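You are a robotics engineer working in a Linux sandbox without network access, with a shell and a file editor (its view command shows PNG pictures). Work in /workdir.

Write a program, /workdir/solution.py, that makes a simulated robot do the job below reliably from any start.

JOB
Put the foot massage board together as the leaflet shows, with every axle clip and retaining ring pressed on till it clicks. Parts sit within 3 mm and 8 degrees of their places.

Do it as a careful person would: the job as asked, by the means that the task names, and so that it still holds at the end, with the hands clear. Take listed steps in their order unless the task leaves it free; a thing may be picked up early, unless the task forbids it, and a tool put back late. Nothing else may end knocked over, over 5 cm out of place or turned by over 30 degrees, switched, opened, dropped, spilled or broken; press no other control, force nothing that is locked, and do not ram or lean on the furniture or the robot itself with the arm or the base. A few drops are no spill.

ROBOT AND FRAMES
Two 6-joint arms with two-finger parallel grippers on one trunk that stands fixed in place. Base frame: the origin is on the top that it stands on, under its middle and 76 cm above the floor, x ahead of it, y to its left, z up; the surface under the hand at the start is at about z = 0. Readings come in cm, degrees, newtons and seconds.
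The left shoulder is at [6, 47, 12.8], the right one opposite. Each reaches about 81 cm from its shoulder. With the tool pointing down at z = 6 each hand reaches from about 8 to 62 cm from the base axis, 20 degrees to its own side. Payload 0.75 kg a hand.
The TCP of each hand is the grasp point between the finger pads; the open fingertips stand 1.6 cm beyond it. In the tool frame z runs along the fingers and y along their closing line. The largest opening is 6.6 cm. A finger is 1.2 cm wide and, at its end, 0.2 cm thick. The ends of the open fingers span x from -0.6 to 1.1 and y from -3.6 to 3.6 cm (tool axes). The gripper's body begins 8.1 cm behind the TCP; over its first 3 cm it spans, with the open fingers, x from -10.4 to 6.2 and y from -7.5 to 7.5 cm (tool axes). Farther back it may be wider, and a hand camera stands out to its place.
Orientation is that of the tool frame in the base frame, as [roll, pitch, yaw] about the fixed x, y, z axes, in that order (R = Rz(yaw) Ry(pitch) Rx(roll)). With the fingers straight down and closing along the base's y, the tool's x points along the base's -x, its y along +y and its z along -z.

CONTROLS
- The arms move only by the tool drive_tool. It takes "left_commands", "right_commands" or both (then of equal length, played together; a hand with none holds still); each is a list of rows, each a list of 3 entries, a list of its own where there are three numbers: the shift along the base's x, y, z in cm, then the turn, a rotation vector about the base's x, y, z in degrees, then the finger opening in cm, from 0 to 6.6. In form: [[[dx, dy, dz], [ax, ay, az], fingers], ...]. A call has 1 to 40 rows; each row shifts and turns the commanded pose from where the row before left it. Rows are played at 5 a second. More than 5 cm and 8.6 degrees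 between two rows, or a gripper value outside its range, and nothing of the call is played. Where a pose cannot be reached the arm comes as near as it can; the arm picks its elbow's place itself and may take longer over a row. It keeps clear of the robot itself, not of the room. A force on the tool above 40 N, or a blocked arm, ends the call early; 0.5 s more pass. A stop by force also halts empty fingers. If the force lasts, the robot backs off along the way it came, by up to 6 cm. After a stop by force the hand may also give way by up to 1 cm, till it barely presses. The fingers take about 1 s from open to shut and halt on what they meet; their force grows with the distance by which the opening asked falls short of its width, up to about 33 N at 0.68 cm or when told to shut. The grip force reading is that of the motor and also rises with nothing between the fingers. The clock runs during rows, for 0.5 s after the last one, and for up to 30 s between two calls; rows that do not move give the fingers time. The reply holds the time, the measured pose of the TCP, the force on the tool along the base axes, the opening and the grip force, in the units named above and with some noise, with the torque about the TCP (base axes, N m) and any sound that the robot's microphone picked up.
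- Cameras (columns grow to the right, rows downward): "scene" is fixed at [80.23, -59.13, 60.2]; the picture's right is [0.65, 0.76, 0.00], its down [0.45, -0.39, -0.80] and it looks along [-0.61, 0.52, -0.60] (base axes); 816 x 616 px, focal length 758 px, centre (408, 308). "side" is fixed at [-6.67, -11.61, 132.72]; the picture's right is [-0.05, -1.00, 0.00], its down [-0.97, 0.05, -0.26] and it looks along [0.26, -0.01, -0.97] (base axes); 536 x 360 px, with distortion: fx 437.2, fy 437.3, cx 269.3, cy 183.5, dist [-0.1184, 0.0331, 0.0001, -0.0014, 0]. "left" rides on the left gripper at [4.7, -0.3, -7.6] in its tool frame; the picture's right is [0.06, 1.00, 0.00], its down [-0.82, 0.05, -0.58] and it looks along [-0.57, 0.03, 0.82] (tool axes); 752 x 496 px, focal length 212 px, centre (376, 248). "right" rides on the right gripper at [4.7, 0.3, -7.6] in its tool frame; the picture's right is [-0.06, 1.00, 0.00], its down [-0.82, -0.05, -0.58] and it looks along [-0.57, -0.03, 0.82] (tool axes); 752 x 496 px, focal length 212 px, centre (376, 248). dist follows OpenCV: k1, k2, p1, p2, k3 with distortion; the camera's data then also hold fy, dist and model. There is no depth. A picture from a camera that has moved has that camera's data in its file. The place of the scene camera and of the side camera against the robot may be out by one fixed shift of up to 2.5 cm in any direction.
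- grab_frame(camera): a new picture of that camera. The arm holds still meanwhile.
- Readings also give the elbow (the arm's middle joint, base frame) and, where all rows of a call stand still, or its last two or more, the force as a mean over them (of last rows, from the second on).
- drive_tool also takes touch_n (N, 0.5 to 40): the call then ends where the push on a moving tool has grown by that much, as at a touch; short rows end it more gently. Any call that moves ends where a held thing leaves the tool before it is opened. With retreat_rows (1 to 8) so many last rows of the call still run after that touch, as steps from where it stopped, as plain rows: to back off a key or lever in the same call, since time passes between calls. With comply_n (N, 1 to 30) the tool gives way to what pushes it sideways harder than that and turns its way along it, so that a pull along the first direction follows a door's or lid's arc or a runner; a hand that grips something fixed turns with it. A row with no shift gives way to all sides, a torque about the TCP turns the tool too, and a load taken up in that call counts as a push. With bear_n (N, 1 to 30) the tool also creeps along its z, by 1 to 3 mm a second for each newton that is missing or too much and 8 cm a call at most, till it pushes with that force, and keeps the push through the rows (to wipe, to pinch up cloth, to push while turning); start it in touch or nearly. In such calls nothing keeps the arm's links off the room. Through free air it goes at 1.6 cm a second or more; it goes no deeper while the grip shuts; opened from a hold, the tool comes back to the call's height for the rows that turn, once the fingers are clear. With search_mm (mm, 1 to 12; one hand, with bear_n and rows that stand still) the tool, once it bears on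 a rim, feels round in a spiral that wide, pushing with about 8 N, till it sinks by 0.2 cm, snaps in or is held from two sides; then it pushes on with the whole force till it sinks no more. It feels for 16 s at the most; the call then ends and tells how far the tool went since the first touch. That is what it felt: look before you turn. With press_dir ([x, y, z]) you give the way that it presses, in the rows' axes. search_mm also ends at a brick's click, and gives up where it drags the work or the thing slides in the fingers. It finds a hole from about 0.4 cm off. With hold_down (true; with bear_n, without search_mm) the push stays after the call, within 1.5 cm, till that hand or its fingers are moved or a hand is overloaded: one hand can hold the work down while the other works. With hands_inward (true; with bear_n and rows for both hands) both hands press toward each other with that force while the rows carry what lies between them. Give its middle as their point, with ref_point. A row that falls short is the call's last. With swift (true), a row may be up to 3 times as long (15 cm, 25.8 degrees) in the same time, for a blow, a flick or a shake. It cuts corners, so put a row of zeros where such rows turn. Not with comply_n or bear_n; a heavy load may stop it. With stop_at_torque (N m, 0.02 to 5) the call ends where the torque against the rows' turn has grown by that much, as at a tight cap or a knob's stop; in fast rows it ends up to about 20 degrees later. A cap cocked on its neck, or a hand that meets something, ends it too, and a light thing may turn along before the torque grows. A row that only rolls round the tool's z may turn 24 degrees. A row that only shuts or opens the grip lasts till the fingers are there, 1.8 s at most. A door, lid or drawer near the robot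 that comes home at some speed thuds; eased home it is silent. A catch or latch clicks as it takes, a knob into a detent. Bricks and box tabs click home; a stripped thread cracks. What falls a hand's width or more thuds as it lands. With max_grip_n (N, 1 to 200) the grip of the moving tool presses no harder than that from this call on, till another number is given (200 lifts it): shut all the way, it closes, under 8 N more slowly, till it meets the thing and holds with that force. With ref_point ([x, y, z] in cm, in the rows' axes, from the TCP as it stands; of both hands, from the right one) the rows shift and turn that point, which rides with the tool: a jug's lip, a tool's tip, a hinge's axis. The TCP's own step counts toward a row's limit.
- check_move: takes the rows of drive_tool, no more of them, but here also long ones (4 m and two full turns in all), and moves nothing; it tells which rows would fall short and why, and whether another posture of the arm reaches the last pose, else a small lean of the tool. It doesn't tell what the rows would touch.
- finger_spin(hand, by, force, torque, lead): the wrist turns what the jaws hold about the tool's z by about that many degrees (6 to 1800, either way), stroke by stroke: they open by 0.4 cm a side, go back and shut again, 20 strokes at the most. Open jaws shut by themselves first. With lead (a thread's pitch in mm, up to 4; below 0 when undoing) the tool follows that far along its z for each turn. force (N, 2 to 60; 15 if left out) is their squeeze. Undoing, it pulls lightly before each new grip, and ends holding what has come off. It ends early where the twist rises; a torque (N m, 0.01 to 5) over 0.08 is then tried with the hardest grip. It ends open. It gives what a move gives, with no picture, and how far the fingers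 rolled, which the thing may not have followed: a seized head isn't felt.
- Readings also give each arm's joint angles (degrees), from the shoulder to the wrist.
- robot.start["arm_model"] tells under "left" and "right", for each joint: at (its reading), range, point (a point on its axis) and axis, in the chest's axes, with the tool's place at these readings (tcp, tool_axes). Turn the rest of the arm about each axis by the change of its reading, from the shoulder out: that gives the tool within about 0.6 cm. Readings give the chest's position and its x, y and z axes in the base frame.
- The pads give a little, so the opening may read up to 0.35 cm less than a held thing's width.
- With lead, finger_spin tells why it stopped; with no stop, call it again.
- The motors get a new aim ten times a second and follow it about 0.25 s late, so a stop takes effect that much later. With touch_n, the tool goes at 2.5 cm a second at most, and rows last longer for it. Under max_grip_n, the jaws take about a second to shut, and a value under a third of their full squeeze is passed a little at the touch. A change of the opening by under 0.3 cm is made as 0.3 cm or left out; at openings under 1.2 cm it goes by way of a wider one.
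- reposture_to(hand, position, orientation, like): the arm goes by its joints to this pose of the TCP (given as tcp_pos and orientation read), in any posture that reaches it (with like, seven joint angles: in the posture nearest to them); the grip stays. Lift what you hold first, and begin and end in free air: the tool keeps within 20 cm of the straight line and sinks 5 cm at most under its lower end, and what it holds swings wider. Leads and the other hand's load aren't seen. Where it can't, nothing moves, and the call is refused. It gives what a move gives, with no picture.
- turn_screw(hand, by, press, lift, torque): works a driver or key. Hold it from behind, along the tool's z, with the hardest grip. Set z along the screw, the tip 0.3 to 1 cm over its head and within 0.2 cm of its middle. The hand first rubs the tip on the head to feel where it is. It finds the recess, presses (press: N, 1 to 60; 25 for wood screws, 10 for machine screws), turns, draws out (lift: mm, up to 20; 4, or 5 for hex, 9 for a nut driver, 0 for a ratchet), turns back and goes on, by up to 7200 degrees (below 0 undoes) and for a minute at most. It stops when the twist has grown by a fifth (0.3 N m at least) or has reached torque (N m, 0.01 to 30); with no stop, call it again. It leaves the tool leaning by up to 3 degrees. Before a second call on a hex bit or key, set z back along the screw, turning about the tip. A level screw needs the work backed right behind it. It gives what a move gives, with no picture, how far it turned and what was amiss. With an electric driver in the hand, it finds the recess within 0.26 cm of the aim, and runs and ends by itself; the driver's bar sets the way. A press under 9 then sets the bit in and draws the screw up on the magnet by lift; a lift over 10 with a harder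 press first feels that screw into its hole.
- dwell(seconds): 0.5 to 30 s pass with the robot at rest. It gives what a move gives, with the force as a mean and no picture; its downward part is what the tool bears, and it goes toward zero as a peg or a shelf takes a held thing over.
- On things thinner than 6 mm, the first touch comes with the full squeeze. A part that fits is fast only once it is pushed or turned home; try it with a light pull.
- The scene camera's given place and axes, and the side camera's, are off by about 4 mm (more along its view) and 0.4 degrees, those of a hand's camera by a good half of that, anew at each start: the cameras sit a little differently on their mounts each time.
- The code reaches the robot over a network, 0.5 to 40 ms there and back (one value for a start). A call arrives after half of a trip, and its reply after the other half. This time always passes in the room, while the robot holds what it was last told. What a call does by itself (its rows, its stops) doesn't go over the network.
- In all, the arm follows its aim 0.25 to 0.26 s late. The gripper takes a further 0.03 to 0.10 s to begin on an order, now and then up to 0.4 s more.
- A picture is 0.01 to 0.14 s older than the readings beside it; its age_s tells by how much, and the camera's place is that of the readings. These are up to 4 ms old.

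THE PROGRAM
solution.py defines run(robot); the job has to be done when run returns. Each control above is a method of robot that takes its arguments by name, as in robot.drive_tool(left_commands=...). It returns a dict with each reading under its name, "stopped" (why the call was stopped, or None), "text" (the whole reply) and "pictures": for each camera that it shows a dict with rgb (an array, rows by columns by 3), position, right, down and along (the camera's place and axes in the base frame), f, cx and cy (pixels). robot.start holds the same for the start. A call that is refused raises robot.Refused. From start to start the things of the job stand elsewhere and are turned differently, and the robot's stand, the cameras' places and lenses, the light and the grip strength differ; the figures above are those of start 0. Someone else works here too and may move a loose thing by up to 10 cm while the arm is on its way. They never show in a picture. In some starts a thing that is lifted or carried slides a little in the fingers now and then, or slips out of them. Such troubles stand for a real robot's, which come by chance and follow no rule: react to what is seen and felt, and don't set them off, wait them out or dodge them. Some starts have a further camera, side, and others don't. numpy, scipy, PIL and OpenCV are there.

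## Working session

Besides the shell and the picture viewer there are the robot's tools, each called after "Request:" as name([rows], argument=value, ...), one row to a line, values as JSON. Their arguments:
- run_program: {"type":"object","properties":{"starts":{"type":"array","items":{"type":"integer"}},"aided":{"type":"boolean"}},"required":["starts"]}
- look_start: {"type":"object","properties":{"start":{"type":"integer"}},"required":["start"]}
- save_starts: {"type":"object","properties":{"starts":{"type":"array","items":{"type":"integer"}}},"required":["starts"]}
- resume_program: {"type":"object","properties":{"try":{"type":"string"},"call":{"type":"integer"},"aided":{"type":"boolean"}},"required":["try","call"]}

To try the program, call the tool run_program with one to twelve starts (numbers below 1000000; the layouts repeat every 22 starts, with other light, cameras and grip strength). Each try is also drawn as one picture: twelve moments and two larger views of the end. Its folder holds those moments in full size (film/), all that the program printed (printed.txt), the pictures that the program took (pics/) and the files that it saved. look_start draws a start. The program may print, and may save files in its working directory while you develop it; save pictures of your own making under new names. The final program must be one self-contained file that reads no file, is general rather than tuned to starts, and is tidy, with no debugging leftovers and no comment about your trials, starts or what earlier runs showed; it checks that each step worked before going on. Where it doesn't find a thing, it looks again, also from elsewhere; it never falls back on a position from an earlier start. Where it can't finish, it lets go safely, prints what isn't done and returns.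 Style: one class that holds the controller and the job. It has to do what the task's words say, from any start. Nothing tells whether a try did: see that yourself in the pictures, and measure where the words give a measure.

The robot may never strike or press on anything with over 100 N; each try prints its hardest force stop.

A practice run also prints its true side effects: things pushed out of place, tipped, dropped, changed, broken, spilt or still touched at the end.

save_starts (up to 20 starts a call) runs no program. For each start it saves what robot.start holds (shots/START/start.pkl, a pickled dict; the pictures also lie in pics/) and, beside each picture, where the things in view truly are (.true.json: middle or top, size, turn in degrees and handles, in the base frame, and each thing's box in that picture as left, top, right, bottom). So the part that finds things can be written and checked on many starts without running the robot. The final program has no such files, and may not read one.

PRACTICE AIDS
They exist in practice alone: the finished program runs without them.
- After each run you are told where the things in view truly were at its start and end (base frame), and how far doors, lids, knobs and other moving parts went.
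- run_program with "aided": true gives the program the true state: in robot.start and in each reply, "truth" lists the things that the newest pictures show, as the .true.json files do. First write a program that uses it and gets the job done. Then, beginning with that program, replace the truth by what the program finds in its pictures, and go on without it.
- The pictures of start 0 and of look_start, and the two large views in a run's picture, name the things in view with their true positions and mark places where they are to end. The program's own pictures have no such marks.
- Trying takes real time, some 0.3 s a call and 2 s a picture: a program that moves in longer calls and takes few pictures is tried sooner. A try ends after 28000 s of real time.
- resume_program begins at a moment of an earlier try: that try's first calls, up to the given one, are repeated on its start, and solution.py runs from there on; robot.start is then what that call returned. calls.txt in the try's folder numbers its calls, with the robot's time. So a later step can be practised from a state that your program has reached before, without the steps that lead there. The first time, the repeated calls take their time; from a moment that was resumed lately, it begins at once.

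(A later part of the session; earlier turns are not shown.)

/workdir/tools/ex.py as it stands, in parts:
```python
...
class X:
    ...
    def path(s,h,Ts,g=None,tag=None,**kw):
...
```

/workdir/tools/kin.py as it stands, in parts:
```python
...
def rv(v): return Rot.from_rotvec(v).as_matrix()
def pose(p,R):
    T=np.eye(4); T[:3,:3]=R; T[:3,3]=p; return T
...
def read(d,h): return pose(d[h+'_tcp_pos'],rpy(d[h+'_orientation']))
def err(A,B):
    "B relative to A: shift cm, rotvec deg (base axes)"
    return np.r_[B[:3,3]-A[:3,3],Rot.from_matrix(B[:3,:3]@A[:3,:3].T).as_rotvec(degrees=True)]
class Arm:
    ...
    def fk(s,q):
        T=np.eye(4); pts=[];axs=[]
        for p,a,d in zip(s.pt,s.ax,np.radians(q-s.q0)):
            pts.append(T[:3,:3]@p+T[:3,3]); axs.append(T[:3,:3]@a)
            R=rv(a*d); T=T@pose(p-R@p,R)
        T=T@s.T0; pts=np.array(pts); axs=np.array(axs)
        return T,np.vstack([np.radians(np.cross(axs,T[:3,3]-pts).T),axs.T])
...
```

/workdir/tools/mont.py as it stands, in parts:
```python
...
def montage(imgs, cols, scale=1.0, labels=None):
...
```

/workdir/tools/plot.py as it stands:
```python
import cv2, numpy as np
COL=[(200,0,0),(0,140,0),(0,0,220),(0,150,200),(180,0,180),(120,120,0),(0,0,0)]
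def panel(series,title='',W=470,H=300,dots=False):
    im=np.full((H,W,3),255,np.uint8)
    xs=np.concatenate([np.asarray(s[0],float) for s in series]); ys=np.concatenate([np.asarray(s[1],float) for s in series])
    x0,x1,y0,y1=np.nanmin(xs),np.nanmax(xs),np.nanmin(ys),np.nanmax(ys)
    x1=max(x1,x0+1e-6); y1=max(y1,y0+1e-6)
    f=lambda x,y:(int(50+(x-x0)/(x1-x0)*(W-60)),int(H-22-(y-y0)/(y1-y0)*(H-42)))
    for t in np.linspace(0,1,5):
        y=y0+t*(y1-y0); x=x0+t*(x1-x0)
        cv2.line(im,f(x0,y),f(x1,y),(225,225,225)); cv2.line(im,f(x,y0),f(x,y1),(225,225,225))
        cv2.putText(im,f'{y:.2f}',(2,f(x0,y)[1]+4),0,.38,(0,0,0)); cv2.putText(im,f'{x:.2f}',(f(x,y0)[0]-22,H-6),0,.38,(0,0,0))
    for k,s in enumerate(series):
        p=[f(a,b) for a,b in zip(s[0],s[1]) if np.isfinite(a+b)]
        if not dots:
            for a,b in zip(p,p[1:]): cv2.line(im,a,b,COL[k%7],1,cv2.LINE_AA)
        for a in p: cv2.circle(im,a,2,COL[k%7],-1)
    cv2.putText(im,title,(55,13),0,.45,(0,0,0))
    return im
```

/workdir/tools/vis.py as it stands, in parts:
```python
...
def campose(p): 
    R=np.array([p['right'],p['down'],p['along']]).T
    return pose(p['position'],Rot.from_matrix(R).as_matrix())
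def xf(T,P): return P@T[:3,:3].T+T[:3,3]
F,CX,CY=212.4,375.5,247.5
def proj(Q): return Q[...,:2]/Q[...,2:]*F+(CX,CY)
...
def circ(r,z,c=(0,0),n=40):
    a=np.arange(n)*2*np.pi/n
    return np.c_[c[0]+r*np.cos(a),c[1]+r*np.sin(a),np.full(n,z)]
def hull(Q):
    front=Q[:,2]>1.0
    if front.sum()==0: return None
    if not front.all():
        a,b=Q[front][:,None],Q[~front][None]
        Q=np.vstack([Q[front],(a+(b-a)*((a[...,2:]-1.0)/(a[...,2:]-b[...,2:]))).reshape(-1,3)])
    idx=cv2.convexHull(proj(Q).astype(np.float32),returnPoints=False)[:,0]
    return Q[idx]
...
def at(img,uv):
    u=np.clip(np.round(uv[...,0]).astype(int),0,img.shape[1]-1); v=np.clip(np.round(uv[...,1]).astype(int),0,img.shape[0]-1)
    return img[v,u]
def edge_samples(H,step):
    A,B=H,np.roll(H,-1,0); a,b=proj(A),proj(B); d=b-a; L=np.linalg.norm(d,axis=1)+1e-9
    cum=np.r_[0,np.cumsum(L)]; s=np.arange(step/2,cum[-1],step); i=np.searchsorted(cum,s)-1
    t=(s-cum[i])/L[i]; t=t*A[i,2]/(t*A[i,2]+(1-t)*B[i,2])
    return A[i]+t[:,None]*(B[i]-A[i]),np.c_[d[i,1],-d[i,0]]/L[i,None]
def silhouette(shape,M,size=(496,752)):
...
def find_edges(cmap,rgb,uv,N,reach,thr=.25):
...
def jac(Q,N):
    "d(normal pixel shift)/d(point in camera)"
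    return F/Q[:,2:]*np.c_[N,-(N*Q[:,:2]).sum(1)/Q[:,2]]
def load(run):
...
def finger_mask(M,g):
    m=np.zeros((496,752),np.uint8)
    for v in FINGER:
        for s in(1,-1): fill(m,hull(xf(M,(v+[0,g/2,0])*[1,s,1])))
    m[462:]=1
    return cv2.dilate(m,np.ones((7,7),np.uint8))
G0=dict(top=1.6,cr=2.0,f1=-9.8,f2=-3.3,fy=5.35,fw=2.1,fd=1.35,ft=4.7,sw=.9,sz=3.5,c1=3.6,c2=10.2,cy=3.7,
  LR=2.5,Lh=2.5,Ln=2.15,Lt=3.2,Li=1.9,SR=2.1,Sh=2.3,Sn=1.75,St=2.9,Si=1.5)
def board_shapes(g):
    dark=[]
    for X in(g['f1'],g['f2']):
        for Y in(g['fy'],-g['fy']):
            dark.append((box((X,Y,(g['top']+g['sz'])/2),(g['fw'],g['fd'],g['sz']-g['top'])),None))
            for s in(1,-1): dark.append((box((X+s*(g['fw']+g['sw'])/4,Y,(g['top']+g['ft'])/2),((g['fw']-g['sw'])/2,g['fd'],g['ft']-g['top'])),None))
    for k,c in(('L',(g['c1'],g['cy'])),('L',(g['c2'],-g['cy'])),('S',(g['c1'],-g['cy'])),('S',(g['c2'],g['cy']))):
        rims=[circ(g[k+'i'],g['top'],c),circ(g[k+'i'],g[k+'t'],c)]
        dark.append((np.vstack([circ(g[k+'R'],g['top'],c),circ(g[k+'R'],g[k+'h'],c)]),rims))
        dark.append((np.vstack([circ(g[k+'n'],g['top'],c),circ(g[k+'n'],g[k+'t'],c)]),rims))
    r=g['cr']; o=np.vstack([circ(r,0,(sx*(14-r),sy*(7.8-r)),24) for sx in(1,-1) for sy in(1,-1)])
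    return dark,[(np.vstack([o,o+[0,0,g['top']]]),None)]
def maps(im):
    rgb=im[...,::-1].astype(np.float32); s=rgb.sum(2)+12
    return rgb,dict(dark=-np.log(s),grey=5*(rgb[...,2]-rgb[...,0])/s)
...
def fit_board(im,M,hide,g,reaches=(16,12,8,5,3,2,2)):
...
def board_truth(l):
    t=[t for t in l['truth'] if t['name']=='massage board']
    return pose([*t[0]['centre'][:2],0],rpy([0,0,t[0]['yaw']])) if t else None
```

View /workdir/view/a.png

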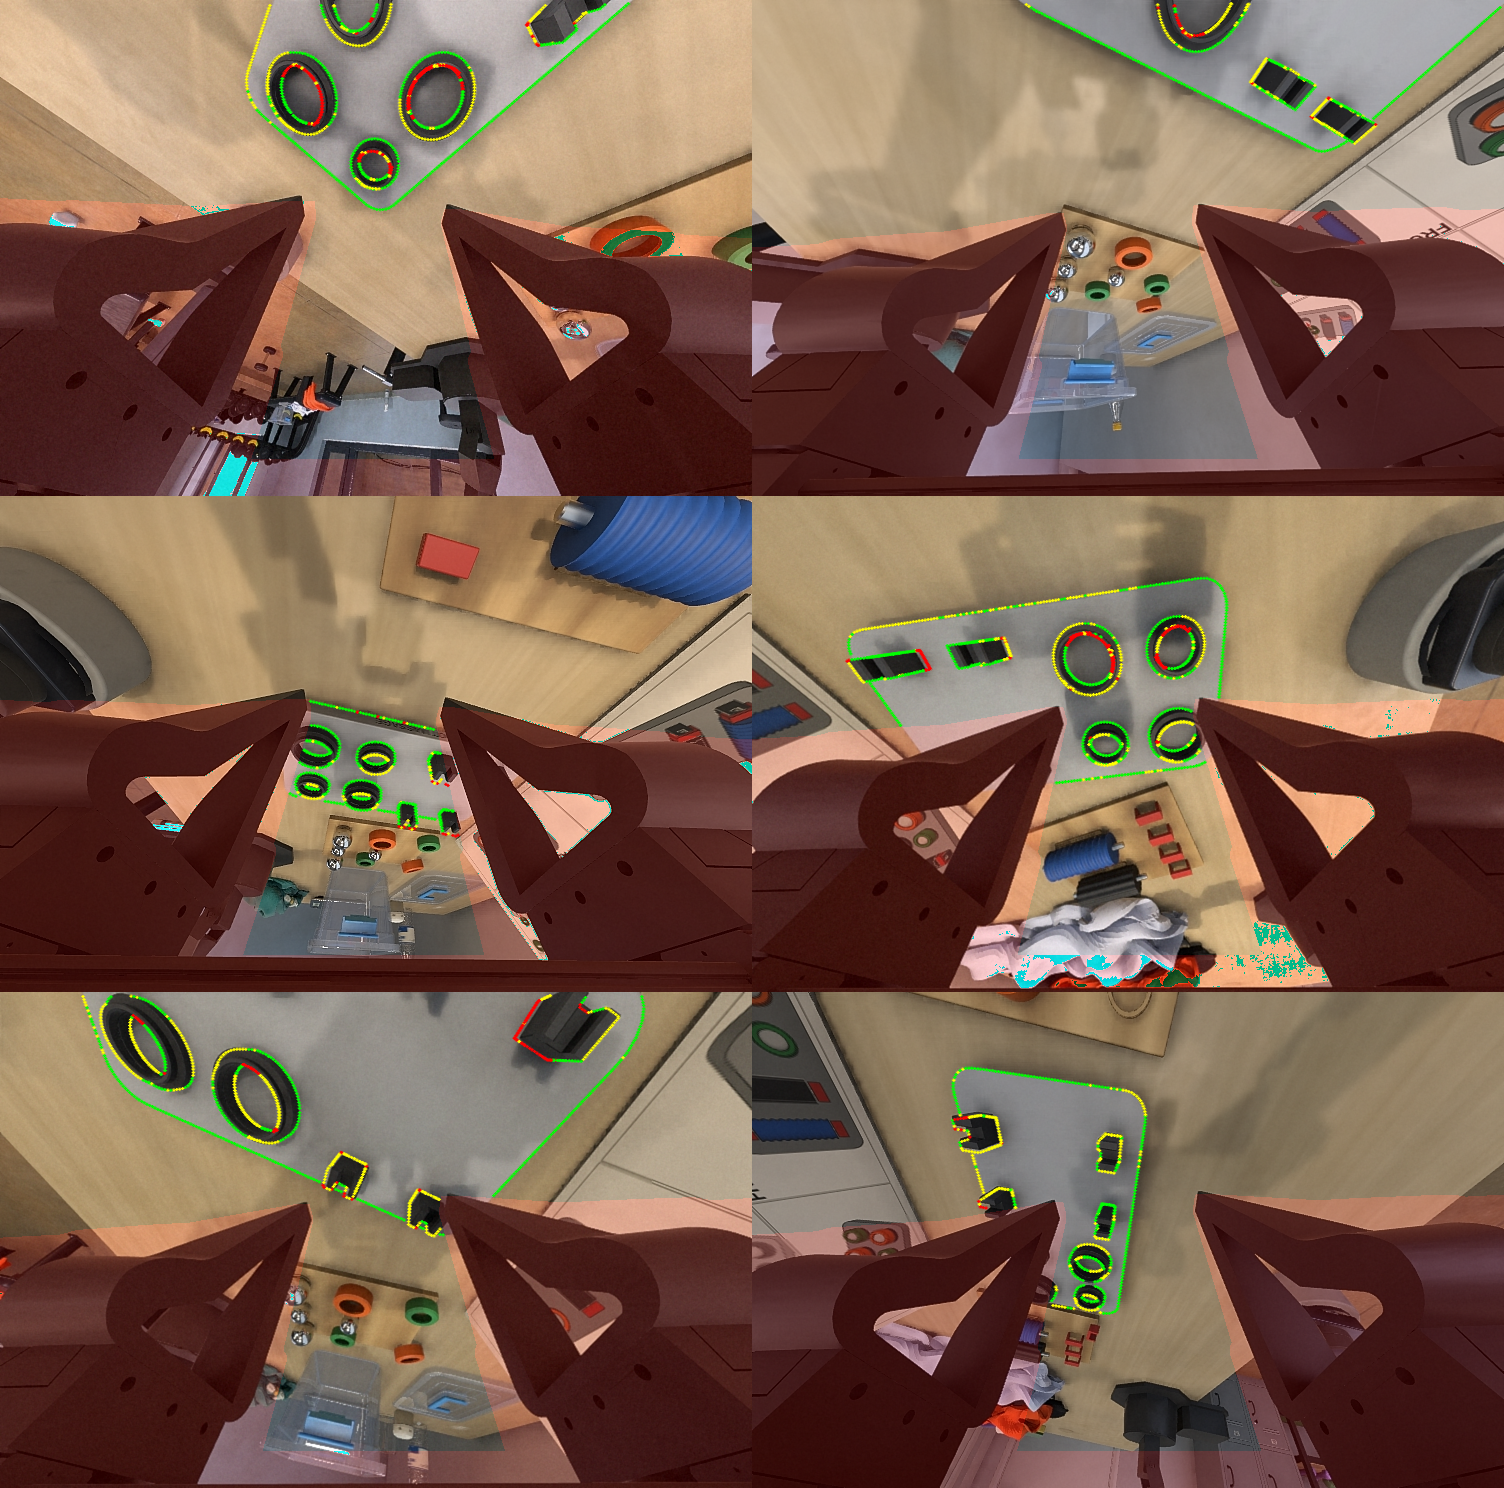

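```bash
cd /workdir; cat > tools/calib.py <<'EOF'
from vis import *
def flat(shape):
    out=[]
    for v,r in shape:
        out.append((v,1)); out+=[(x,-1) for x in (r or [])]
    return out
def dshape(fn,g,keys):
    base=flat(fn(g)); D=[np.zeros(v.shape+(len(keys),)) for v,_ in base]
    for k,key in enumerate(keys):
        h=dict(g); h[key]+=.01
        for i,(v,_) in enumerate(flat(fn(h))): D[i][...,k]=(v-base[i][0])/.01
    return base,D
def rows(shape,base,D,M,cmap,rgb,hide,reach,thr,step=3.):
    "returns J_pose, J_geom, d, uv"
    mask,_=silhouette(shape,M); Qs=[];Ns=[];Ds=[]
    for (v,sg),dv in zip(base,D):
        Q=xf(M,v); keep=Q[:,2]>1
        if keep.sum()<3: continue
        if not keep.all(): continue
        idx=cv2.convexHull(proj(Q).astype(np.float32),returnPoints=False)[:,0]
        A,B=Q[idx],Q[np.roll(idx,-1)]; a,b=proj(A),proj(B); d=b-a; L=np.linalg.norm(d,axis=1)+1e-9
        cum=np.r_[0,np.cumsum(L)]; s=np.arange(step/2,cum[-1],step); i=np.searchsorted(cum,s)-1
        t=(s-cum[i])/L[i]; t=t*A[i,2]/(t*A[i,2]+(1-t)*B[i,2])
        Qs.append(A[i]+t[:,None]*(B[i]-A[i])); Ns.append(sg*np.c_[d[i,1],-d[i,0]]/L[i,None])
        Ds.append(dv[idx[i]]*(1-t[:,None,None])+dv[np.roll(idx,-1)[i]]*t[:,None,None])
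    if not Qs: return None
    Q,N,Dv=np.vstack(Qs),np.vstack(Ns),np.vstack(Ds); uv=proj(Q)
    ok=(uv>3).all(1)&(uv<(748,492)).all(1)&(at(mask,uv+1.6*N)==0)&(at(mask,uv+3*N)==0)&(at(mask,uv-1.6*N)>0)&(at(hide,uv)==0)&(at(hide,uv+3*N)==0)&(at(hide,uv-3*N)==0)
    if ok.sum()<3: return None
    Q,N,Dv=Q[ok],N[ok],Dv[ok]; d,ok=find_edges(cmap,rgb,proj(Q),N,reach,thr); Q,N,Dv,d=Q[ok],N[ok],Dv[ok],d[ok]
    Jp=jac(Q,N)
    return np.c_[Jp,np.cross(Q,Jp)],np.einsum('ni,nik->nk',Jp@M[:3,:3],Dv),d,proj(Q),N,Q
def solve(blocks,nk,scale,pri=None):
    x=np.zeros(nk); xs=[np.zeros(b[0].shape[1]) for b in blocks]
    for it in range(4):
        H=np.eye(nk)*10; r=np.zeros(nk); keep=[]
        for (A,G,d),xp in zip(blocks,xs):
            w=1/(1+((d-A@xp-G@x)/scale)**2); Aw=A*w[:,None]; Hi=np.linalg.inv(A.T@Aw+np.eye(A.shape[1])*1); C=Aw.T@G; b=Aw.T@d
            H+=G.T@(G*w[:,None])-C.T@Hi@C; r+=G.T@(w*d)-C.T@Hi@b; keep.append((Hi,C,b))
        x=np.linalg.solve(H,r); xs=[Hi@(b-C@x) for Hi,C,b in keep]
    res=np.concatenate([d-A@xp-G@x for (A,G,d),xp in zip(blocks,xs)])
    return x,xs,res
EOF
cat > tools/ba2.py <<'EOF'
import sys; sys.path.insert(0,'tools')
from calib import *; import pickle, vis
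V=[v for v in pickle.load(open('view/V.pkl','rb')) if v['q']>.6][::2]
g=dict(G0); keys=list(g); bias=np.zeros(2)
for v in V:
    l=v['l'];h=l['h']; v['hide']=cv2.dilate(finger_mask(np.linalg.inv(v['C'])@read(l,h),l[h+'_finger_gap']),np.ones((7,7),np.uint8))
for it,r in enumerate([6,5,4,3,2,2,2]):
    S=board_shapes(g); DD=[dshape(lambda g,i=i:board_shapes(g)[i],g,keys) for i in(0,1)]; blocks=[]
    for v in V:
        rgb,mp=maps(cv2.imread(v['l']['file'])); dm=cv2.dilate(silhouette(S[0],v['M'])[0],np.ones((3,3),np.uint8))
        a=rows(S[0],*DD[0],v['M'],mp['dark'],rgb,v['hide'],r,.4); b=rows(S[1],*DD[1],v['M'],mp['grey'],rgb,v['hide']|dm,r,.2)
        R=[]
        for k,x in enumerate((a,b)):
            if x is None: continue
            e=np.zeros((len(x[2]),5)); e[:,k]=1; e[:,2:4]=x[4]; e[:,4]=((x[3]-(CX,CY))*x[4]).sum(1)/F
            R.append((x[0],np.c_[x[1],e],x[2]))
        blocks.append([np.concatenate(z) for z in zip(*R)])
    x,xs,res=solve(blocks,len(keys)+5,r/5)
    for k,d in zip(keys,x): g[k]+=d
    for v,p in zip(V,xs): v['M']=pose(p[:3],rv(p[3:]))@v['M']
    print(it,np.median(abs(res)).round(3),x[-5:].round(2))
print({k:round(float(a),3) for k,a in g.items()})
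EOF
time python3 tools/ba2.py
```

```text
0 0.249 [-0.36 -0.64  0.01 -0.39 -0.46]
1 0.231 [-0.12 -0.75 -0.03 -0.1   0.02]
2 0.209 [-0.1  -0.77 -0.03 -0.03  0.19]
3 0.19 [-0.12 -0.78 -0.02 -0.02  0.21]
4 0.174 [-0.15 -0.75 -0.02 -0.04  0.21]
5 0.172 [-0.15 -0.75 -0.02 -0.04  0.2 ]
6 0.171 [-0.15 -0.75 -0.02 -0.04  0.2 ]
{'top': 1.969, 'cr': 2.008, 'f1': -10.042, 'f2': -3.524, 'fy': 5.424, 'fw': 2.181, 'fd': 1.397, 'ft': 4.619, 'sw': 0.906, 'sz': 3.695, 'c1': 3.596, 'c2': 10.223, 'cy': 3.719, 'LR': 2.56, 'Lh': 2.951, 'Ln': 2.559, 'Lt': 2.961, 'Li': 1.864, 'SR': 2.159, 'Sh': 2.555, 'Sn': 2.157, 'St': 2.572, 'Si': 1.461}
real	0m15.406s
user	0m15.947s
sys	0m0.159s
```

```bash
cd /workdir; sed -i 's/^g=dict(G0); keys/g=dict(G0); g.update(top=2.0,f1=-10,f2=-3.5,fy=5.4,fw=2.2,fd=1.4,ft=4.7,sz=3.6,LR=2.55,Lh=2.9,Ln=2.2,Lt=3.6,Li=1.85,SR=2.15,Sh=2.55,Sn=1.8,St=3.25,Si=1.45); keys/; s/\[6,5,4,3,2,2,2\]/[5,4,3,3,2,2,2,2]/' tools/ba2.py; cat >> tools/ba2.py <<'EOF'
pickle.dump((V,g),open('view/V2.pkl','wb'))
EOF
python3 tools/ba2.py | tail -2; cat > tools/ov.py <<'EOF'
from vis import *
def wire(im,M,curves,box_,k=5,gamma=.5):
    x0,y0,x1,y1=box_; c=(255*(im[y0:y1,x0:x1]/255.)**gamma).astype(np.uint8); c=cv2.resize(c,None,fx=k,fy=k,interpolation=cv2.INTER_CUBIC)
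    for P in curves:
        for p in proj(xf(M,P)):
            cv2.circle(c,tuple(np.round(((p-(x0,y0)+.5)*k-.5)*8).astype(int)),8,(0,0,255),-1,cv2.LINE_AA,3)
    return c
def bbox(M,P,m=6):
    uv=proj(xf(M,P)); return [*np.maximum(uv.min(0)-m,0).astype(int),*np.minimum(uv.max(0)+m,(752,496)).astype(int)]
EOF
python3 - <<'EOF'
import sys; sys.path.insert(0,'tools')
from ov import *; from mont import montage; import pickle
V,g=pickle.load(open('view/V2.pkl','rb')); ims=[]
for k,cs in(('L',[(g['c1'],g['cy']),(g['c2'],-g['cy'])]),('S',[(g['c1'],-g['cy']),(g['c2'],g['cy'])])):
    c_=[]
    for v in V:
        for c in cs:
            Q=xf(v['M'],circ(2.6,3,c)); uv=proj(Q)
            if (uv<4).any() or (uv>(748,490)).any() or at(v['hide'],uv).any() or Q[:,2].min()<1: continue
            cam=np.linalg.inv(v['M'])[:3,3]-[*c,3]; ang=np.degrees(np.arccos(cam[2]/np.linalg.norm(cam)))
            if ang>33: c_.append((Q[:,2].mean(),id(v),v,c))
    c_.sort(key=lambda a:a[0])
    for _,_,v,c in c_[:3]:
        cur=[circ(g[k+r],g[z] if z=='top' else g[k+z],c) for r,z in(('R','top'),('R','h'),('n','h'),('n','t'),('i','t'))]
        b=bbox(v['M'],np.vstack(cur)); ims.append(wire(cv2.imread(v['l']['file']),v['M'],cur,b,k=560/max(b[2]-b[0],b[3]-b[1])))
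cv2.imwrite('view/a.png',montage(ims,3))
EOF
```

```text
7 0.172 [-0.15 -0.75 -0.01 -0.03  0.21]
{'top': 1.967, 'cr': 2.008, 'f1': -10.042, 'f2': -3.524, 'fy': 5.424, 'fw': 2.182, 'fd': 1.397, 'ft': 4.618, 'sw': 0.905, 'sz': 3.693, 'c1': 3.596, 'c2': 10.222, 'cy': 3.718, 'LR': 2.561, 'Lh': 2.952, 'Ln': 2.559, 'Lt': 2.962, 'Li': 1.864, 'SR': 2.159, 'Sh': 2.556, 'Sn': 2.156, 'St': 2.581, 'Si': 1.461}
```

View /workdir/view/a.png

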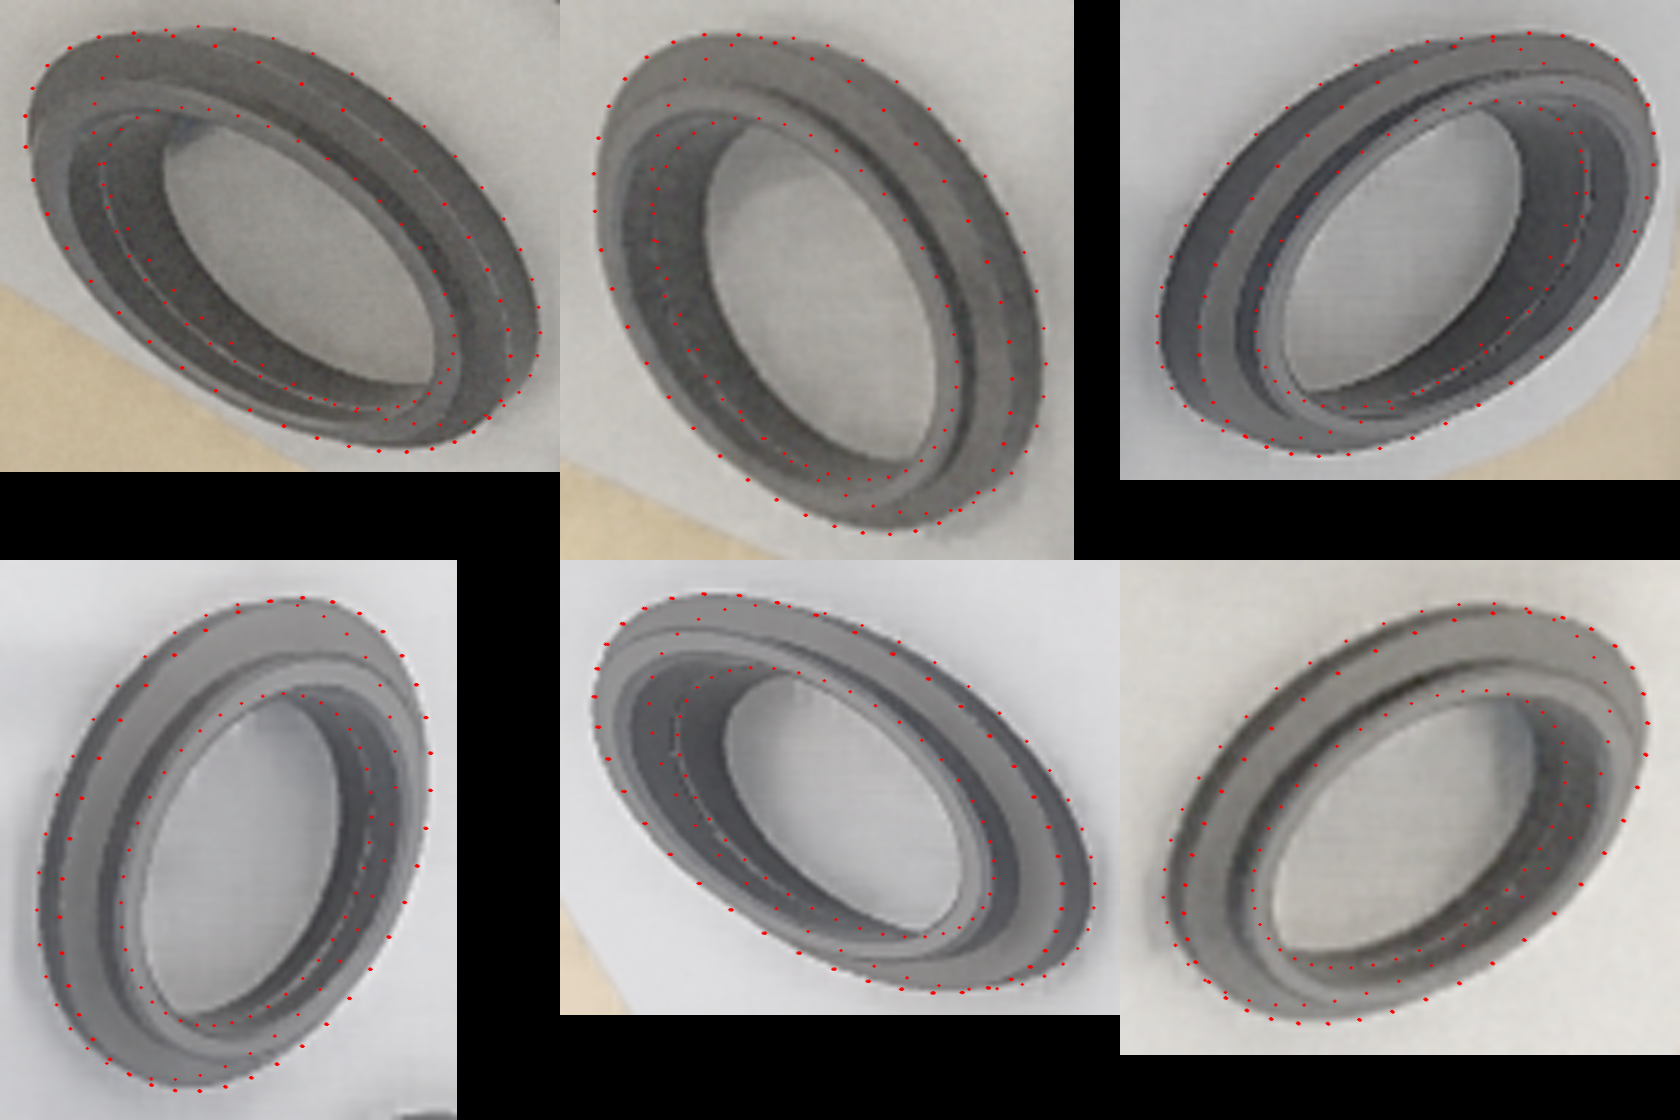

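```bash
cd /workdir; cat >> tools/vis.py <<'EOF'
def polygon(H):
    a=proj(H); d=np.roll(a,-1,0)-a; n=np.c_[d[:,1],-d[:,0]]/(np.linalg.norm(d,axis=1)[:,None]+1e-9)
    return n,(n*a).sum(1),a.min(0)-5,a.max(0)+5
def silhouette2(shape,M):
    out=[]
    for verts,rims in shape:
        hs=[hull(xf(M,v)) for v in [verts,*(rims or [])]]
        if hs[0] is None: continue
        if any(h is None for h in hs): hs=hs[:1]
        out.append([(h,polygon(h)) for h in hs])
    return out
def distance(sil,uv):
    best=np.full(len(uv),5.)
    for (_,(n,o,lo,hi)),*rims in sil:
        i=np.flatnonzero((uv[:,0]>lo[0])&(uv[:,0]<hi[0])&(uv[:,1]>lo[1])&(uv[:,1]<hi[1]))
        if len(i)==0: continue
        d=(uv[i]@n.T-o).max(1)
        if rims: d=np.maximum(d,-np.max([(uv[i]@r[0].T-r[1]).max(1) for _,r in rims],0))
        best[i]=np.minimum(best[i],d)
    return best
def valid(sil,uv,N,hide):
    ok=(uv>3).all(1)&(uv<(748,492)).all(1)
    if hide is not None: ok&=(at(hide,uv)==0)&(at(hide,uv+3*N)==0)&(at(hide,uv-3*N)==0)
    i=np.flatnonzero(ok); u,n=uv[i],N[i]
    d=distance(sil,np.vstack([u,u+2.5*n,u-1.5*n])).reshape(3,-1)
    ok[i]=(abs(d[0])<.05)&(d[1]>1.8)&(d[2]<-.3)
    return ok
def outline(shape,M,hide=None,step=3.):
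    sil=silhouette2(shape,M)
    if not sil: return np.zeros((0,3)),np.zeros((0,2))
    S=[(*edge_samples(h,step),1 if k==0 else -1) for s in sil for k,(h,_) in enumerate(s)]
    Q=np.vstack([s[0] for s in S]); N=np.vstack([s[1]*s[2] for s in S]); ok=valid(sil,proj(Q),N,hide)
    return Q[ok],N[ok]
EOF
python3 - <<'EOF'
import re
s=open('/workdir/tools/calib.py').read()
s=s.replace("mask,_=silhouette(shape,M); Qs","sil=silhouette2(shape,M); Qs")
s=re.sub(r"    ok=\(uv>3\).*\n","    ok=valid(sil,uv,N,hide)\n",s)
open('/workdir/tools/calib.py','w').write(s)
s=open('/workdir/tools/vis.py').read()
s=s.replace("(sx*(14-r),sy*(7.8-r))","(sx*(g['hx']-r),sy*(g['hy']-r))").replace("np.vstack([o,o+[0,0,g['top']]])","np.vstack([o+[0,0,g['pb']],o+[0,0,g['pt']]])").replace("G0=dict(top=1.6,","G0=dict(hx=14,hy=7.8,pb=0,pt=2,top=1.6,")
open('/workdir/tools/vis.py','w').write(s)
s=open('/workdir/tools/ba2.py').read()
s=s.replace("keys=list(g);","keys=[k for k in g if k not in('top','f1','c2')];").replace("Ln=2.2,Lt=3.6","Ln=2.1,Lt=3.5").replace("Sn=1.8,St=3.25","Sn=1.7,St=3.1").replace("v['hide'],r,.4)","v['hide'],r,.25)")
open('/workdir/tools/ba2.py','w').write(s)
EOF
time python3 tools/ba2.py | tail -2
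```

```text
7 0.131 [-0.27  0.02 -0.   -0.01  0.04]
{'hx': 13.944, 'hy': 7.743, 'pb': 0.187, 'pt': 1.893, 'top': 2.0, 'cr': 1.968, 'f1': -10.0, 'f2': -3.502, 'fy': 5.401, 'fw': 2.189, 'fd': 1.413, 'ft': 4.637, 'sw': 0.899, 'sz': 3.694, 'c1': 3.593, 'c2': 10.2, 'cy': 3.703, 'LR': 2.566, 'Lh': 2.926, 'Ln': 2.171, 'Lt': 3.482, 'Li': 1.838, 'SR': 2.167, 'Sh': 2.525, 'Sn': 1.776, 'St': 3.082, 'Si': 1.439}
real	0m18.994s
user	0m18.839s
sys	0m0.224s
```

```bash
cd /workdir; cat >> tools/vis.py <<'EOF'
G1={'hx': 13.944, 'hy': 7.743, 'pb': 0.187, 'pt': 1.893, 'top': 2.0, 'cr': 1.968, 'f1': -10.0, 'f2': -3.5, 'fy': 5.4, 'fw': 2.17, 'fd': 1.39, 'ft': 4.63, 'sw': 0.92, 'sz': 3.69, 'c1': 3.6, 'c2': 10.2, 'cy': 3.7, 'LR': 2.55, 'Lh': 2.92, 'Ln': 2.155, 'Lt': 3.48, 'Li': 1.855, 'SR': 2.15, 'Sh': 2.52, 'Sn': 1.76, 'St': 3.08, 'Si': 1.455}
EOF
cat > tools/errs.py <<'EOF'
import sys; sys.path.insert(0,'tools')
from vis import *; import pickle
out=[]
for run in ['006_start3','006_start14','006_start10','005_start5']:
    st,L=load(run); A={h:Arm(st,h) for h in('left','right')}
    for l in L:
        B=board_truth(l)
        if l['tag']=='finger' or B is None: continue
        h=l['h']; C=campose(l['pic']); im=cv2.imread(l['file']); Tr=read(l,h); mount=np.linalg.inv(C)@Tr
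        hide=cv2.dilate(finger_mask(mount,l[h+'_finger_gap']),np.ones((7,7),np.uint8))
        M,info=fit_board(im,np.linalg.inv(C)@B,hide,G1)
        if info is None: continue
        q=(info[3]&(abs(info[2])<1)).mean()
        Tt=B@np.linalg.inv(M)@mount
        out.append(dict(run=run,h=h,q=A[h].q(l),Tr=Tr,Tt=Tt,qual=q,n=len(info[0]),arm=A[h],tag=l['tag'],cmd=l['cmd'][h],B=B,F=l[h+'_contact_force']))
pickle.dump(out,open('view/E.pkl','wb'))
EOF
python3 tools/errs.py; python3 - <<'EOF'
import sys; sys.path.insert(0,'/workdir/tools')
from vis import *; import pickle
np.set_printoptions(suppress=True,linewidth=200,precision=2)
O=pickle.load(open('/workdir/view/E.pkl','rb'))
for run,h in [('006_start3','right'),('006_start10','left')]:
  print(run,h)
  for o in [o for o in O if o['run']==run and o['h']==h][:20]:
    e=err(o['Tr'],o['Tt']); dq=np.linalg.solve(o['arm'].fk(o['q'])[1],e)
    print(f"{o['qual']:.2f}",o['q'].round(0),'base',e,'dq',dq)
EOF
```

```text
006_start3 right
0.92 [70. 38. 62. -1. 68.  2.] base [ 0.24 -0.96  0.08 -1.43 -0.25  2.85] dq [-0.55 -1.03  1.52 -0.01  0.74 -3.48]
0.88 [ 53.  38.  48.   8.  90. -32.] base [ 0.34 -0.84  0.15 -1.2   0.23  2.93] dq [-0.7   0.18 -0.71 -0.33  2.09 -3.41]
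0.84 [69. 19. 86.  6. 71. 27.] base [ 0.11 -0.9   0.15 -0.97 -0.    3.04] dq [-0.49 -0.82  0.89 -0.14  1.16 -3.4 ]
0.82 [ 70.  25.  73.   8.  93. -23.] base [ 0.65 -0.9   0.44 -1.17  0.71  3.09] dq [-0.95 -0.11 -0.47 -0.55  2.49 -3.73]
0.86 [ 68.  24.  85.  11.  79. -18.] base [ 0.52 -0.98  0.29 -0.88  0.52  3.12] dq [-0.95 -0.48  0.3  -0.45  1.9  -3.68]
0.87 [ 76.  36.  64.  -6.  86. -24.] base [ 0.55 -0.87  0.33 -1.53  0.28  2.72] dq [-0.69 -0.73  0.74 -0.41  1.21 -3.49]
0.86 [ 70.  13.  93.  -9.  71. -35.] base [ 0.63 -0.86  0.35 -2.08  0.17  2.7 ] dq [-1.05 -0.27 -0.34 -0.2   2.05 -4.06]
0.93 [  54.   21.   88.    0.   66. -130.] base [ 0.71 -0.31  0.28 -1.68 -0.11  2.87] dq [-0.62  0.95 -2.14 -0.8   2.51 -3.25]
0.91 [  60.   31.   68.    4.   81. -127.] base [ 0.76 -0.3   0.21 -1.39 -0.18  2.92] dq [-0.59  1.2  -2.47 -0.86  2.6  -3.24]
0.89 [ 75.   5. 112. -12.  51. 112.] base [ 0.01 -0.42  0.06 -1.35 -0.72  2.83] dq [ 0.03 -0.4   0.33 -0.4   0.74 -2.87]
0.97 [ 70.  18.  86. -14.  83. 135.] base [ 0.09 -0.09  0.12 -1.28  0.02  2.62] dq [ 0.18  0.24 -0.43 -0.69  0.82 -2.56]
0.87 [ 58.  32.  59.  -1.  98. -92.] base [ 0.78 -0.51  0.29 -1.39  0.58  2.74] dq [-0.77  1.19 -2.42 -0.86  2.63 -3.6 ]
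0.80 [70. 26. 76.  1. 81. -7.] base [ 0.4  -0.96  0.28 -1.28  0.33  2.83] dq [-0.73 -0.68  0.61 -0.32  1.48 -3.47]
0.91 [ 77.  42.  49. -10.  88. -31.] base [ 0.55 -0.89  0.32 -1.74  0.    2.57] dq [-0.65 -0.97  1.17 -0.32  0.92 -3.43]
0.94 [ 50.  21.  79.  10.  78. -93.] base [ 0.68 -0.66  0.17 -1.31  0.04  2.98] dq [-0.87  0.84 -1.76 -0.81  2.54 -3.32]
0.83 [ 72.  44.  44.   4.  97. -38.] base [ 0.65 -0.87  0.26 -1.17  0.22  2.79] dq [-0.78 -0.5   0.48 -0.45  1.45 -3.51]
0.75 [ 69.  45.  43.   8. 105.  18.] base [ 0.26 -0.86  0.44 -0.57  0.65  2.71] dq [-0.48 -1.15  1.43 -0.34  0.9  -3.2 ]
0.88 [63. 40. 50. -1. 96. 79.] base [-0.15 -0.4   0.28 -0.7   0.27  2.73] dq [ 0.08 -0.57  0.54 -0.38  0.71 -2.68]
0.86 [ 72.  32.  61. -10.  83.  97.] base [-0.13 -0.39  0.15 -1.26 -0.22  2.68] dq [ 0.17 -0.49  0.57 -0.43  0.59 -2.65]
0.84 [73. 40. 49. -4. 96. 97.] base [-0.07 -0.36  0.23 -0.99 -0.01  2.72] dq [ 0.15 -0.31  0.18 -0.54  0.88 -2.65]
006_start10 left
0.63 [ 54.   3. 110.  -0.  62. 125.] base [-0.18 -0.99  1.04  1.62  5.27  6.28] dq [-0.37  3.03 -6.29  3.15  7.7   4.67]
0.89 [ 61.   5. 105.   4.  60. -16.] base [-0.38 -0.14  0.35 -2.91  4.84  5.75] dq [-1.92 -0.59  0.32  5.72 -0.04  1.84]
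0.20 [ 45.  28.  69.  14.  87. -70.] base [-0.32 -0.79 -2.87 -4.22  5.79  2.4 ] dq [-1.93  2.07  3.33  7.18 -4.09 -1.54]
0.82 [ 62.   4. 104.  10.  70.  73.] base [-0.23 -0.27  0.69 -2.36  5.53  5.48] dq [-2.58 -0.2  -0.45  6.17  0.99  1.21]
0.89 [ 68.  11.  91.   2.  71. 129.] base [-0.19  0.11  0.36 -2.38  5.72  4.95] dq [-2.49 -0.57  0.21  6.16  0.27  1.22]
0.89 [ 53.  15.  87.  -8.  81. -66.] base [-0.67  0.02 -0.01 -3.63  4.23  4.99] dq [-1.95 -0.68  0.48  5.76  0.07  1.88]
0.85 [73. 18. 86. -3. 78. 65.] base [-0.38 -0.02  0.26 -1.87  5.54  5.21] dq [-2.24 -0.27 -0.31  6.08  0.52  1.45]
0.86 [ 58.  27.  66.  -5.  85. -41.] base [-0.37  0.1   0.07 -3.35  4.93  4.2 ] dq [-2.06 -0.56  0.43  5.92  0.06  1.77]
0.88 [ 56.  11.  93.  -1.  75. -38.] base [-0.56 -0.13  0.24 -3.32  4.61  5.29] dq [-2.02 -0.57  0.29  5.86  0.13  1.78]
0.84 [63. 28. 76. -4. 66. -1.] base [-0.1   0.18  0.16 -2.96  5.11  5.24] dq [-2.02 -0.52  0.34  5.78  0.01  1.82]
0.90 [63. 13. 98. -9. 67. 82.] base [-0.39  0.13 -0.05 -2.91  4.72  5.82] dq [-2.16 -0.41  0.15  5.84  0.05  1.6 ]
0.86 [69. 36. 60. 10. 85. 91.] base [ 0.07 -0.06  0.68 -1.89  5.45  4.41] dq [-2.25 -0.38  0.07  5.83  0.25  1.61]
0.87 [ 54.  26.  75.  11.  86. -60.] base [-0.23 -0.2   0.67 -3.28  4.79  4.86] dq [-2.24 -0.61  0.49  6.1   0.01  1.46]
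0.95 [ 63.  -2. 109.  -2.  77. -37.] base [-1.02 -0.18  0.37 -2.42  4.33  5.51] dq [-1.46 -0.77 -0.    5.36  0.71  2.47]
0.91 [70. 37. 62. -7. 90.  2.] base [-0.37  0.08  0.04 -2.2   5.03  4.69] dq [-1.99 -0.39  0.11  5.85  0.15  1.82]
0.90 [ 61.  33.  69.   0.  68. 113.] base [ 0.16  0.25  0.33 -3.01  5.37  4.86] dq [-2.33 -0.54  0.32  6.05  0.13  1.3 ]
```

```bash
cd /workdir; cat > tools/errfit.py <<'EOF'
import sys; sys.path.insert(0,'/workdir/tools')
from vis import *; import pickle
np.set_printoptions(suppress=True,linewidth=200,precision=2)
O=pickle.load(open('/workdir/view/E.pkl','rb'))
def skew(v): return np.array([[0,-v[2],v[1]],[v[2],0,-v[0]],[-v[1],v[0],0]])
def design(o,mode):
    Jm=o['arm'].fk(o['q'])[1]; R=o['Tr'][:3,:3]; cols=[Jm]; sig=[3]*6
    cols.append(np.block([[R,np.zeros((3,3))],[np.zeros((3,3)),R]])); sig+=[.3]*3+[1]*3
    p=o['Tr'][:3,3]-o['B'][:3,3]
    cols.append(np.array([[1,0,0,0,0,0],[0,1,0,0,0,0],[-p[1]/57.3,p[0]/57.3,0,0,0,1]]).T); sig+=[.03,.03,.3]
    if mode>=1:
        q=np.radians(o['q']); 
        for j,f in((1,np.sin(q[1])-.45),(2,np.sin(q[1]+q[2])-.95),(2,Jm[2,2]/.5-1),(1,Jm[2,1]/.7+1),(4,Jm[2,4]/.3),(3,Jm[2,3]/.3)): cols.append(Jm[:,j:j+1]*f); sig+=[1]
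    if mode>=2:
        cols.append(Jm*(o['q']-[60,25,75,0,80,0])/57.3); sig+=[1]*6
    return np.hstack(cols),np.array(sig)
for run in ['006_start3','006_start14','006_start10']:
  for h in('left','right'):
    S=[o for o in O if o['run']==run and o['h']==h and o['qual']>.75]
    if len(S)<8: continue
    W=np.array([1/.04]*3+[1/.15]*3)
    for mode in(0,1,2):
        D=[design(o,mode) for o in S]; A=np.vstack([d[0]*W[:,None] for d in D]); sig=D[0][1]
        e=np.concatenate([err(o['Tr'],o['Tt'])*W for o in S]); w=np.ones(len(e))
        for i in range(5):
            x=np.linalg.solve(A.T@(A*w[:,None])+np.diag(1/sig**2),A.T@(w*e)); r=e-A@x; w=1/(1+(r/2)**2)
        r=r.reshape(-1,6)/W
        print(run,h,mode,len(S),'rms',np.sqrt((r**2).mean(0)),'dq',x[:6],'tool',x[6:12],x[15:])
S=[o for o in O if o['run']=='005_start5']
from plot import *; from mont import montage
ims=[]
for j in range(6):
    s=[o for o in S if o['tag']==('j',j)]; e=np.array([err(o['Tr'],o['Tt']) for o in s]); e-=e.mean(0)
    ims.append(panel([(range(len(s)),e[:,k]) for k in range(3)],f'j{j} pos err')); ims.append(panel([(range(len(s)),e[:,k]) for k in range(3,6)],f'j{j} rot err'))
cv2.imwrite('/workdir/view/a.png',montage(ims,4,.9))
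EOF
python3 tools/errfit.py
```

```text
006_start3 left 0 15 rms [0.03 0.02 0.04 0.07 0.04 0.08] dq [ 1.42  0.59 -0.55 -2.5  -1.2  -1.44] tool [-0.1   0.09  0.06  0.18 -0.12  0.16] []
006_start3 left 1 15 rms [0.02 0.02 0.04 0.07 0.05 0.06] dq [ 1.42  0.57 -1.   -2.49 -1.12 -1.44] tool [-0.1   0.09  0.1   0.18 -0.13  0.16] [ 0.01 -0.12 -0.19  0.01 -0.08 -0.23]
006_start3 left 2 15 rms [0.02 0.02 0.04 0.08 0.05 0.06] dq [ 1.42  0.6  -1.06 -2.49 -1.09 -1.43] tool [-0.09  0.09  0.1   0.18 -0.12  0.16] [-0.06  0.02 -0.19  0.02 -0.2  -0.12 -0.07  0.15  0.09 -0.13  0.16  0.01]
006_start3 right 0 32 rms [0.02 0.02 0.04 0.12 0.06 0.05] dq [-0.3   0.12 -0.06 -0.55  1.02 -2.15] tool [ 0.44 -0.11 -0.32 -0.35  0.16 -0.24] []
006_start3 right 1 32 rms [0.02 0.02 0.04 0.12 0.06 0.05] dq [-0.3   0.14  0.13 -0.55  1.06 -2.15] tool [ 0.44 -0.11 -0.31 -0.35  0.17 -0.24] [-0.1  -0.5   0.12 -0.07 -0.09 -0.03]
006_start3 right 2 32 rms [0.02 0.02 0.04 0.11 0.06 0.06] dq [-0.28  0.2  -0.12 -0.55  1.08 -2.15] tool [ 0.44 -0.11 -0.32 -0.35  0.17 -0.24] [-0.08 -0.12  0.03 -0.01  0.12 -0.12 -0.13  0.02  0.04  0.05 -0.14 -0.  ]
006_start14 left 0 15 rms [0.03 0.05 0.1  0.11 0.16 0.21] dq [-0.19 -0.08  0.48  0.35 -0.31 -0.41] tool [-0.11  0.06 -0.31 -0.11 -0.09  0.05] []
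006_start14 left 1 15 rms [0.04 0.05 0.1  0.11 0.17 0.21] dq [-0.19 -0.09 -0.66  0.33 -0.28 -0.42] tool [-0.11  0.06 -0.28 -0.08 -0.09  0.05] [-0.07 -0.33 -0.55  0.01 -0.19 -0.06]
006_start14 left 2 15 rms [0.04 0.05 0.1  0.12 0.17 0.19] dq [-0.19 -0.07 -0.79  0.34 -0.26 -0.43] tool [-0.11  0.06 -0.27 -0.08 -0.09  0.05] [ 0.02 -0.22 -0.6   0.06 -0.25  0.04 -0.01  0.    0.07 -0.13  0.08 -0.07]
006_start14 right 0 30 rms [0.03 0.03 0.07 0.14 0.09 0.06] dq [-0.38  0.01 -0.05  0.28  0.83 -3.7 ] tool [ 0.24 -0.06 -0.19  0.17  0.13 -0.41] []
006_start14 right 1 30 rms [0.03 0.03 0.07 0.14 0.09 0.06] dq [-0.38 -0.01  0.17  0.28  0.82 -3.7 ] tool [ 0.24 -0.06 -0.2   0.17  0.13 -0.41] [-0.2  -0.48  0.12 -0.28  0.1   0.05]
006_start14 right 2 30 rms [0.03 0.03 0.07 0.14 0.09 0.07] dq [-0.38  0.06 -0.04  0.28  0.83 -3.7 ] tool [ 0.24 -0.05 -0.2   0.18  0.13 -0.41] [ 0.    0.31  0.07 -0.28  0.34 -0.03 -0.13 -0.15  0.11 -0.01 -0.14  0.  ]
006_start10 left 0 14 rms [0.04 0.03 0.09 0.11 0.19 0.06] dq [-2.18 -0.38  0.42  5.91 -0.14  1.47] tool [-0.07 -0.1  -0.2  -0.07  0.03 -0.16] []
006_start10 left 1 14 rms [0.04 0.02 0.07 0.12 0.19 0.05] dq [-2.18 -0.41 -0.29  5.91 -0.12  1.46] tool [-0.07 -0.1  -0.17 -0.08  0.03 -0.16] [ 0.21  0.31 -0.35  0.08  0.29 -0.15]
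006_start10 left 2 14 rms [0.04 0.02 0.07 0.13 0.19 0.06] dq [-2.19 -0.46  0.16  5.91 -0.17  1.46] tool [-0.08 -0.1  -0.19 -0.08  0.04 -0.16] [ 0.23 -0.19 -0.18 -0.04  0.03 -0.03  0.18 -0.15 -0.07 -0.07  0.24 -0.  ]
006_start10 right 0 30 rms [0.04 0.09 0.07 0.12 0.12 0.05] dq [-0.95 -0.84  1.18  3.64 -1.79 -2.21] tool [ 0.09  0.1  -0.05 -0.07 -0.05 -0.25] []
006_start10 right 1 30 rms [0.06 0.07 0.05 0.18 0.13 0.04] dq [-0.95 -0.96  0.53  3.64 -1.72 -2.26] tool [ 0.09  0.1   0.06 -0.06 -0.04 -0.25] [ 0.59  1.85 -0.37  0.47 -0.13 -0.43]
006_start10 right 2 30 rms [0.02 0.04 0.04 0.17 0.12 0.1 ] dq [-1.   -1.25  1.52  3.63 -1.65 -2.3 ] tool [ 0.09  0.07  0.17 -0.07 -0.02 -0.26] [ 0.08 -1.    0.    0.22  0.03 -0.03  0.66 -0.15 -0.82 -0.22 -0.75 -0.  ]
```

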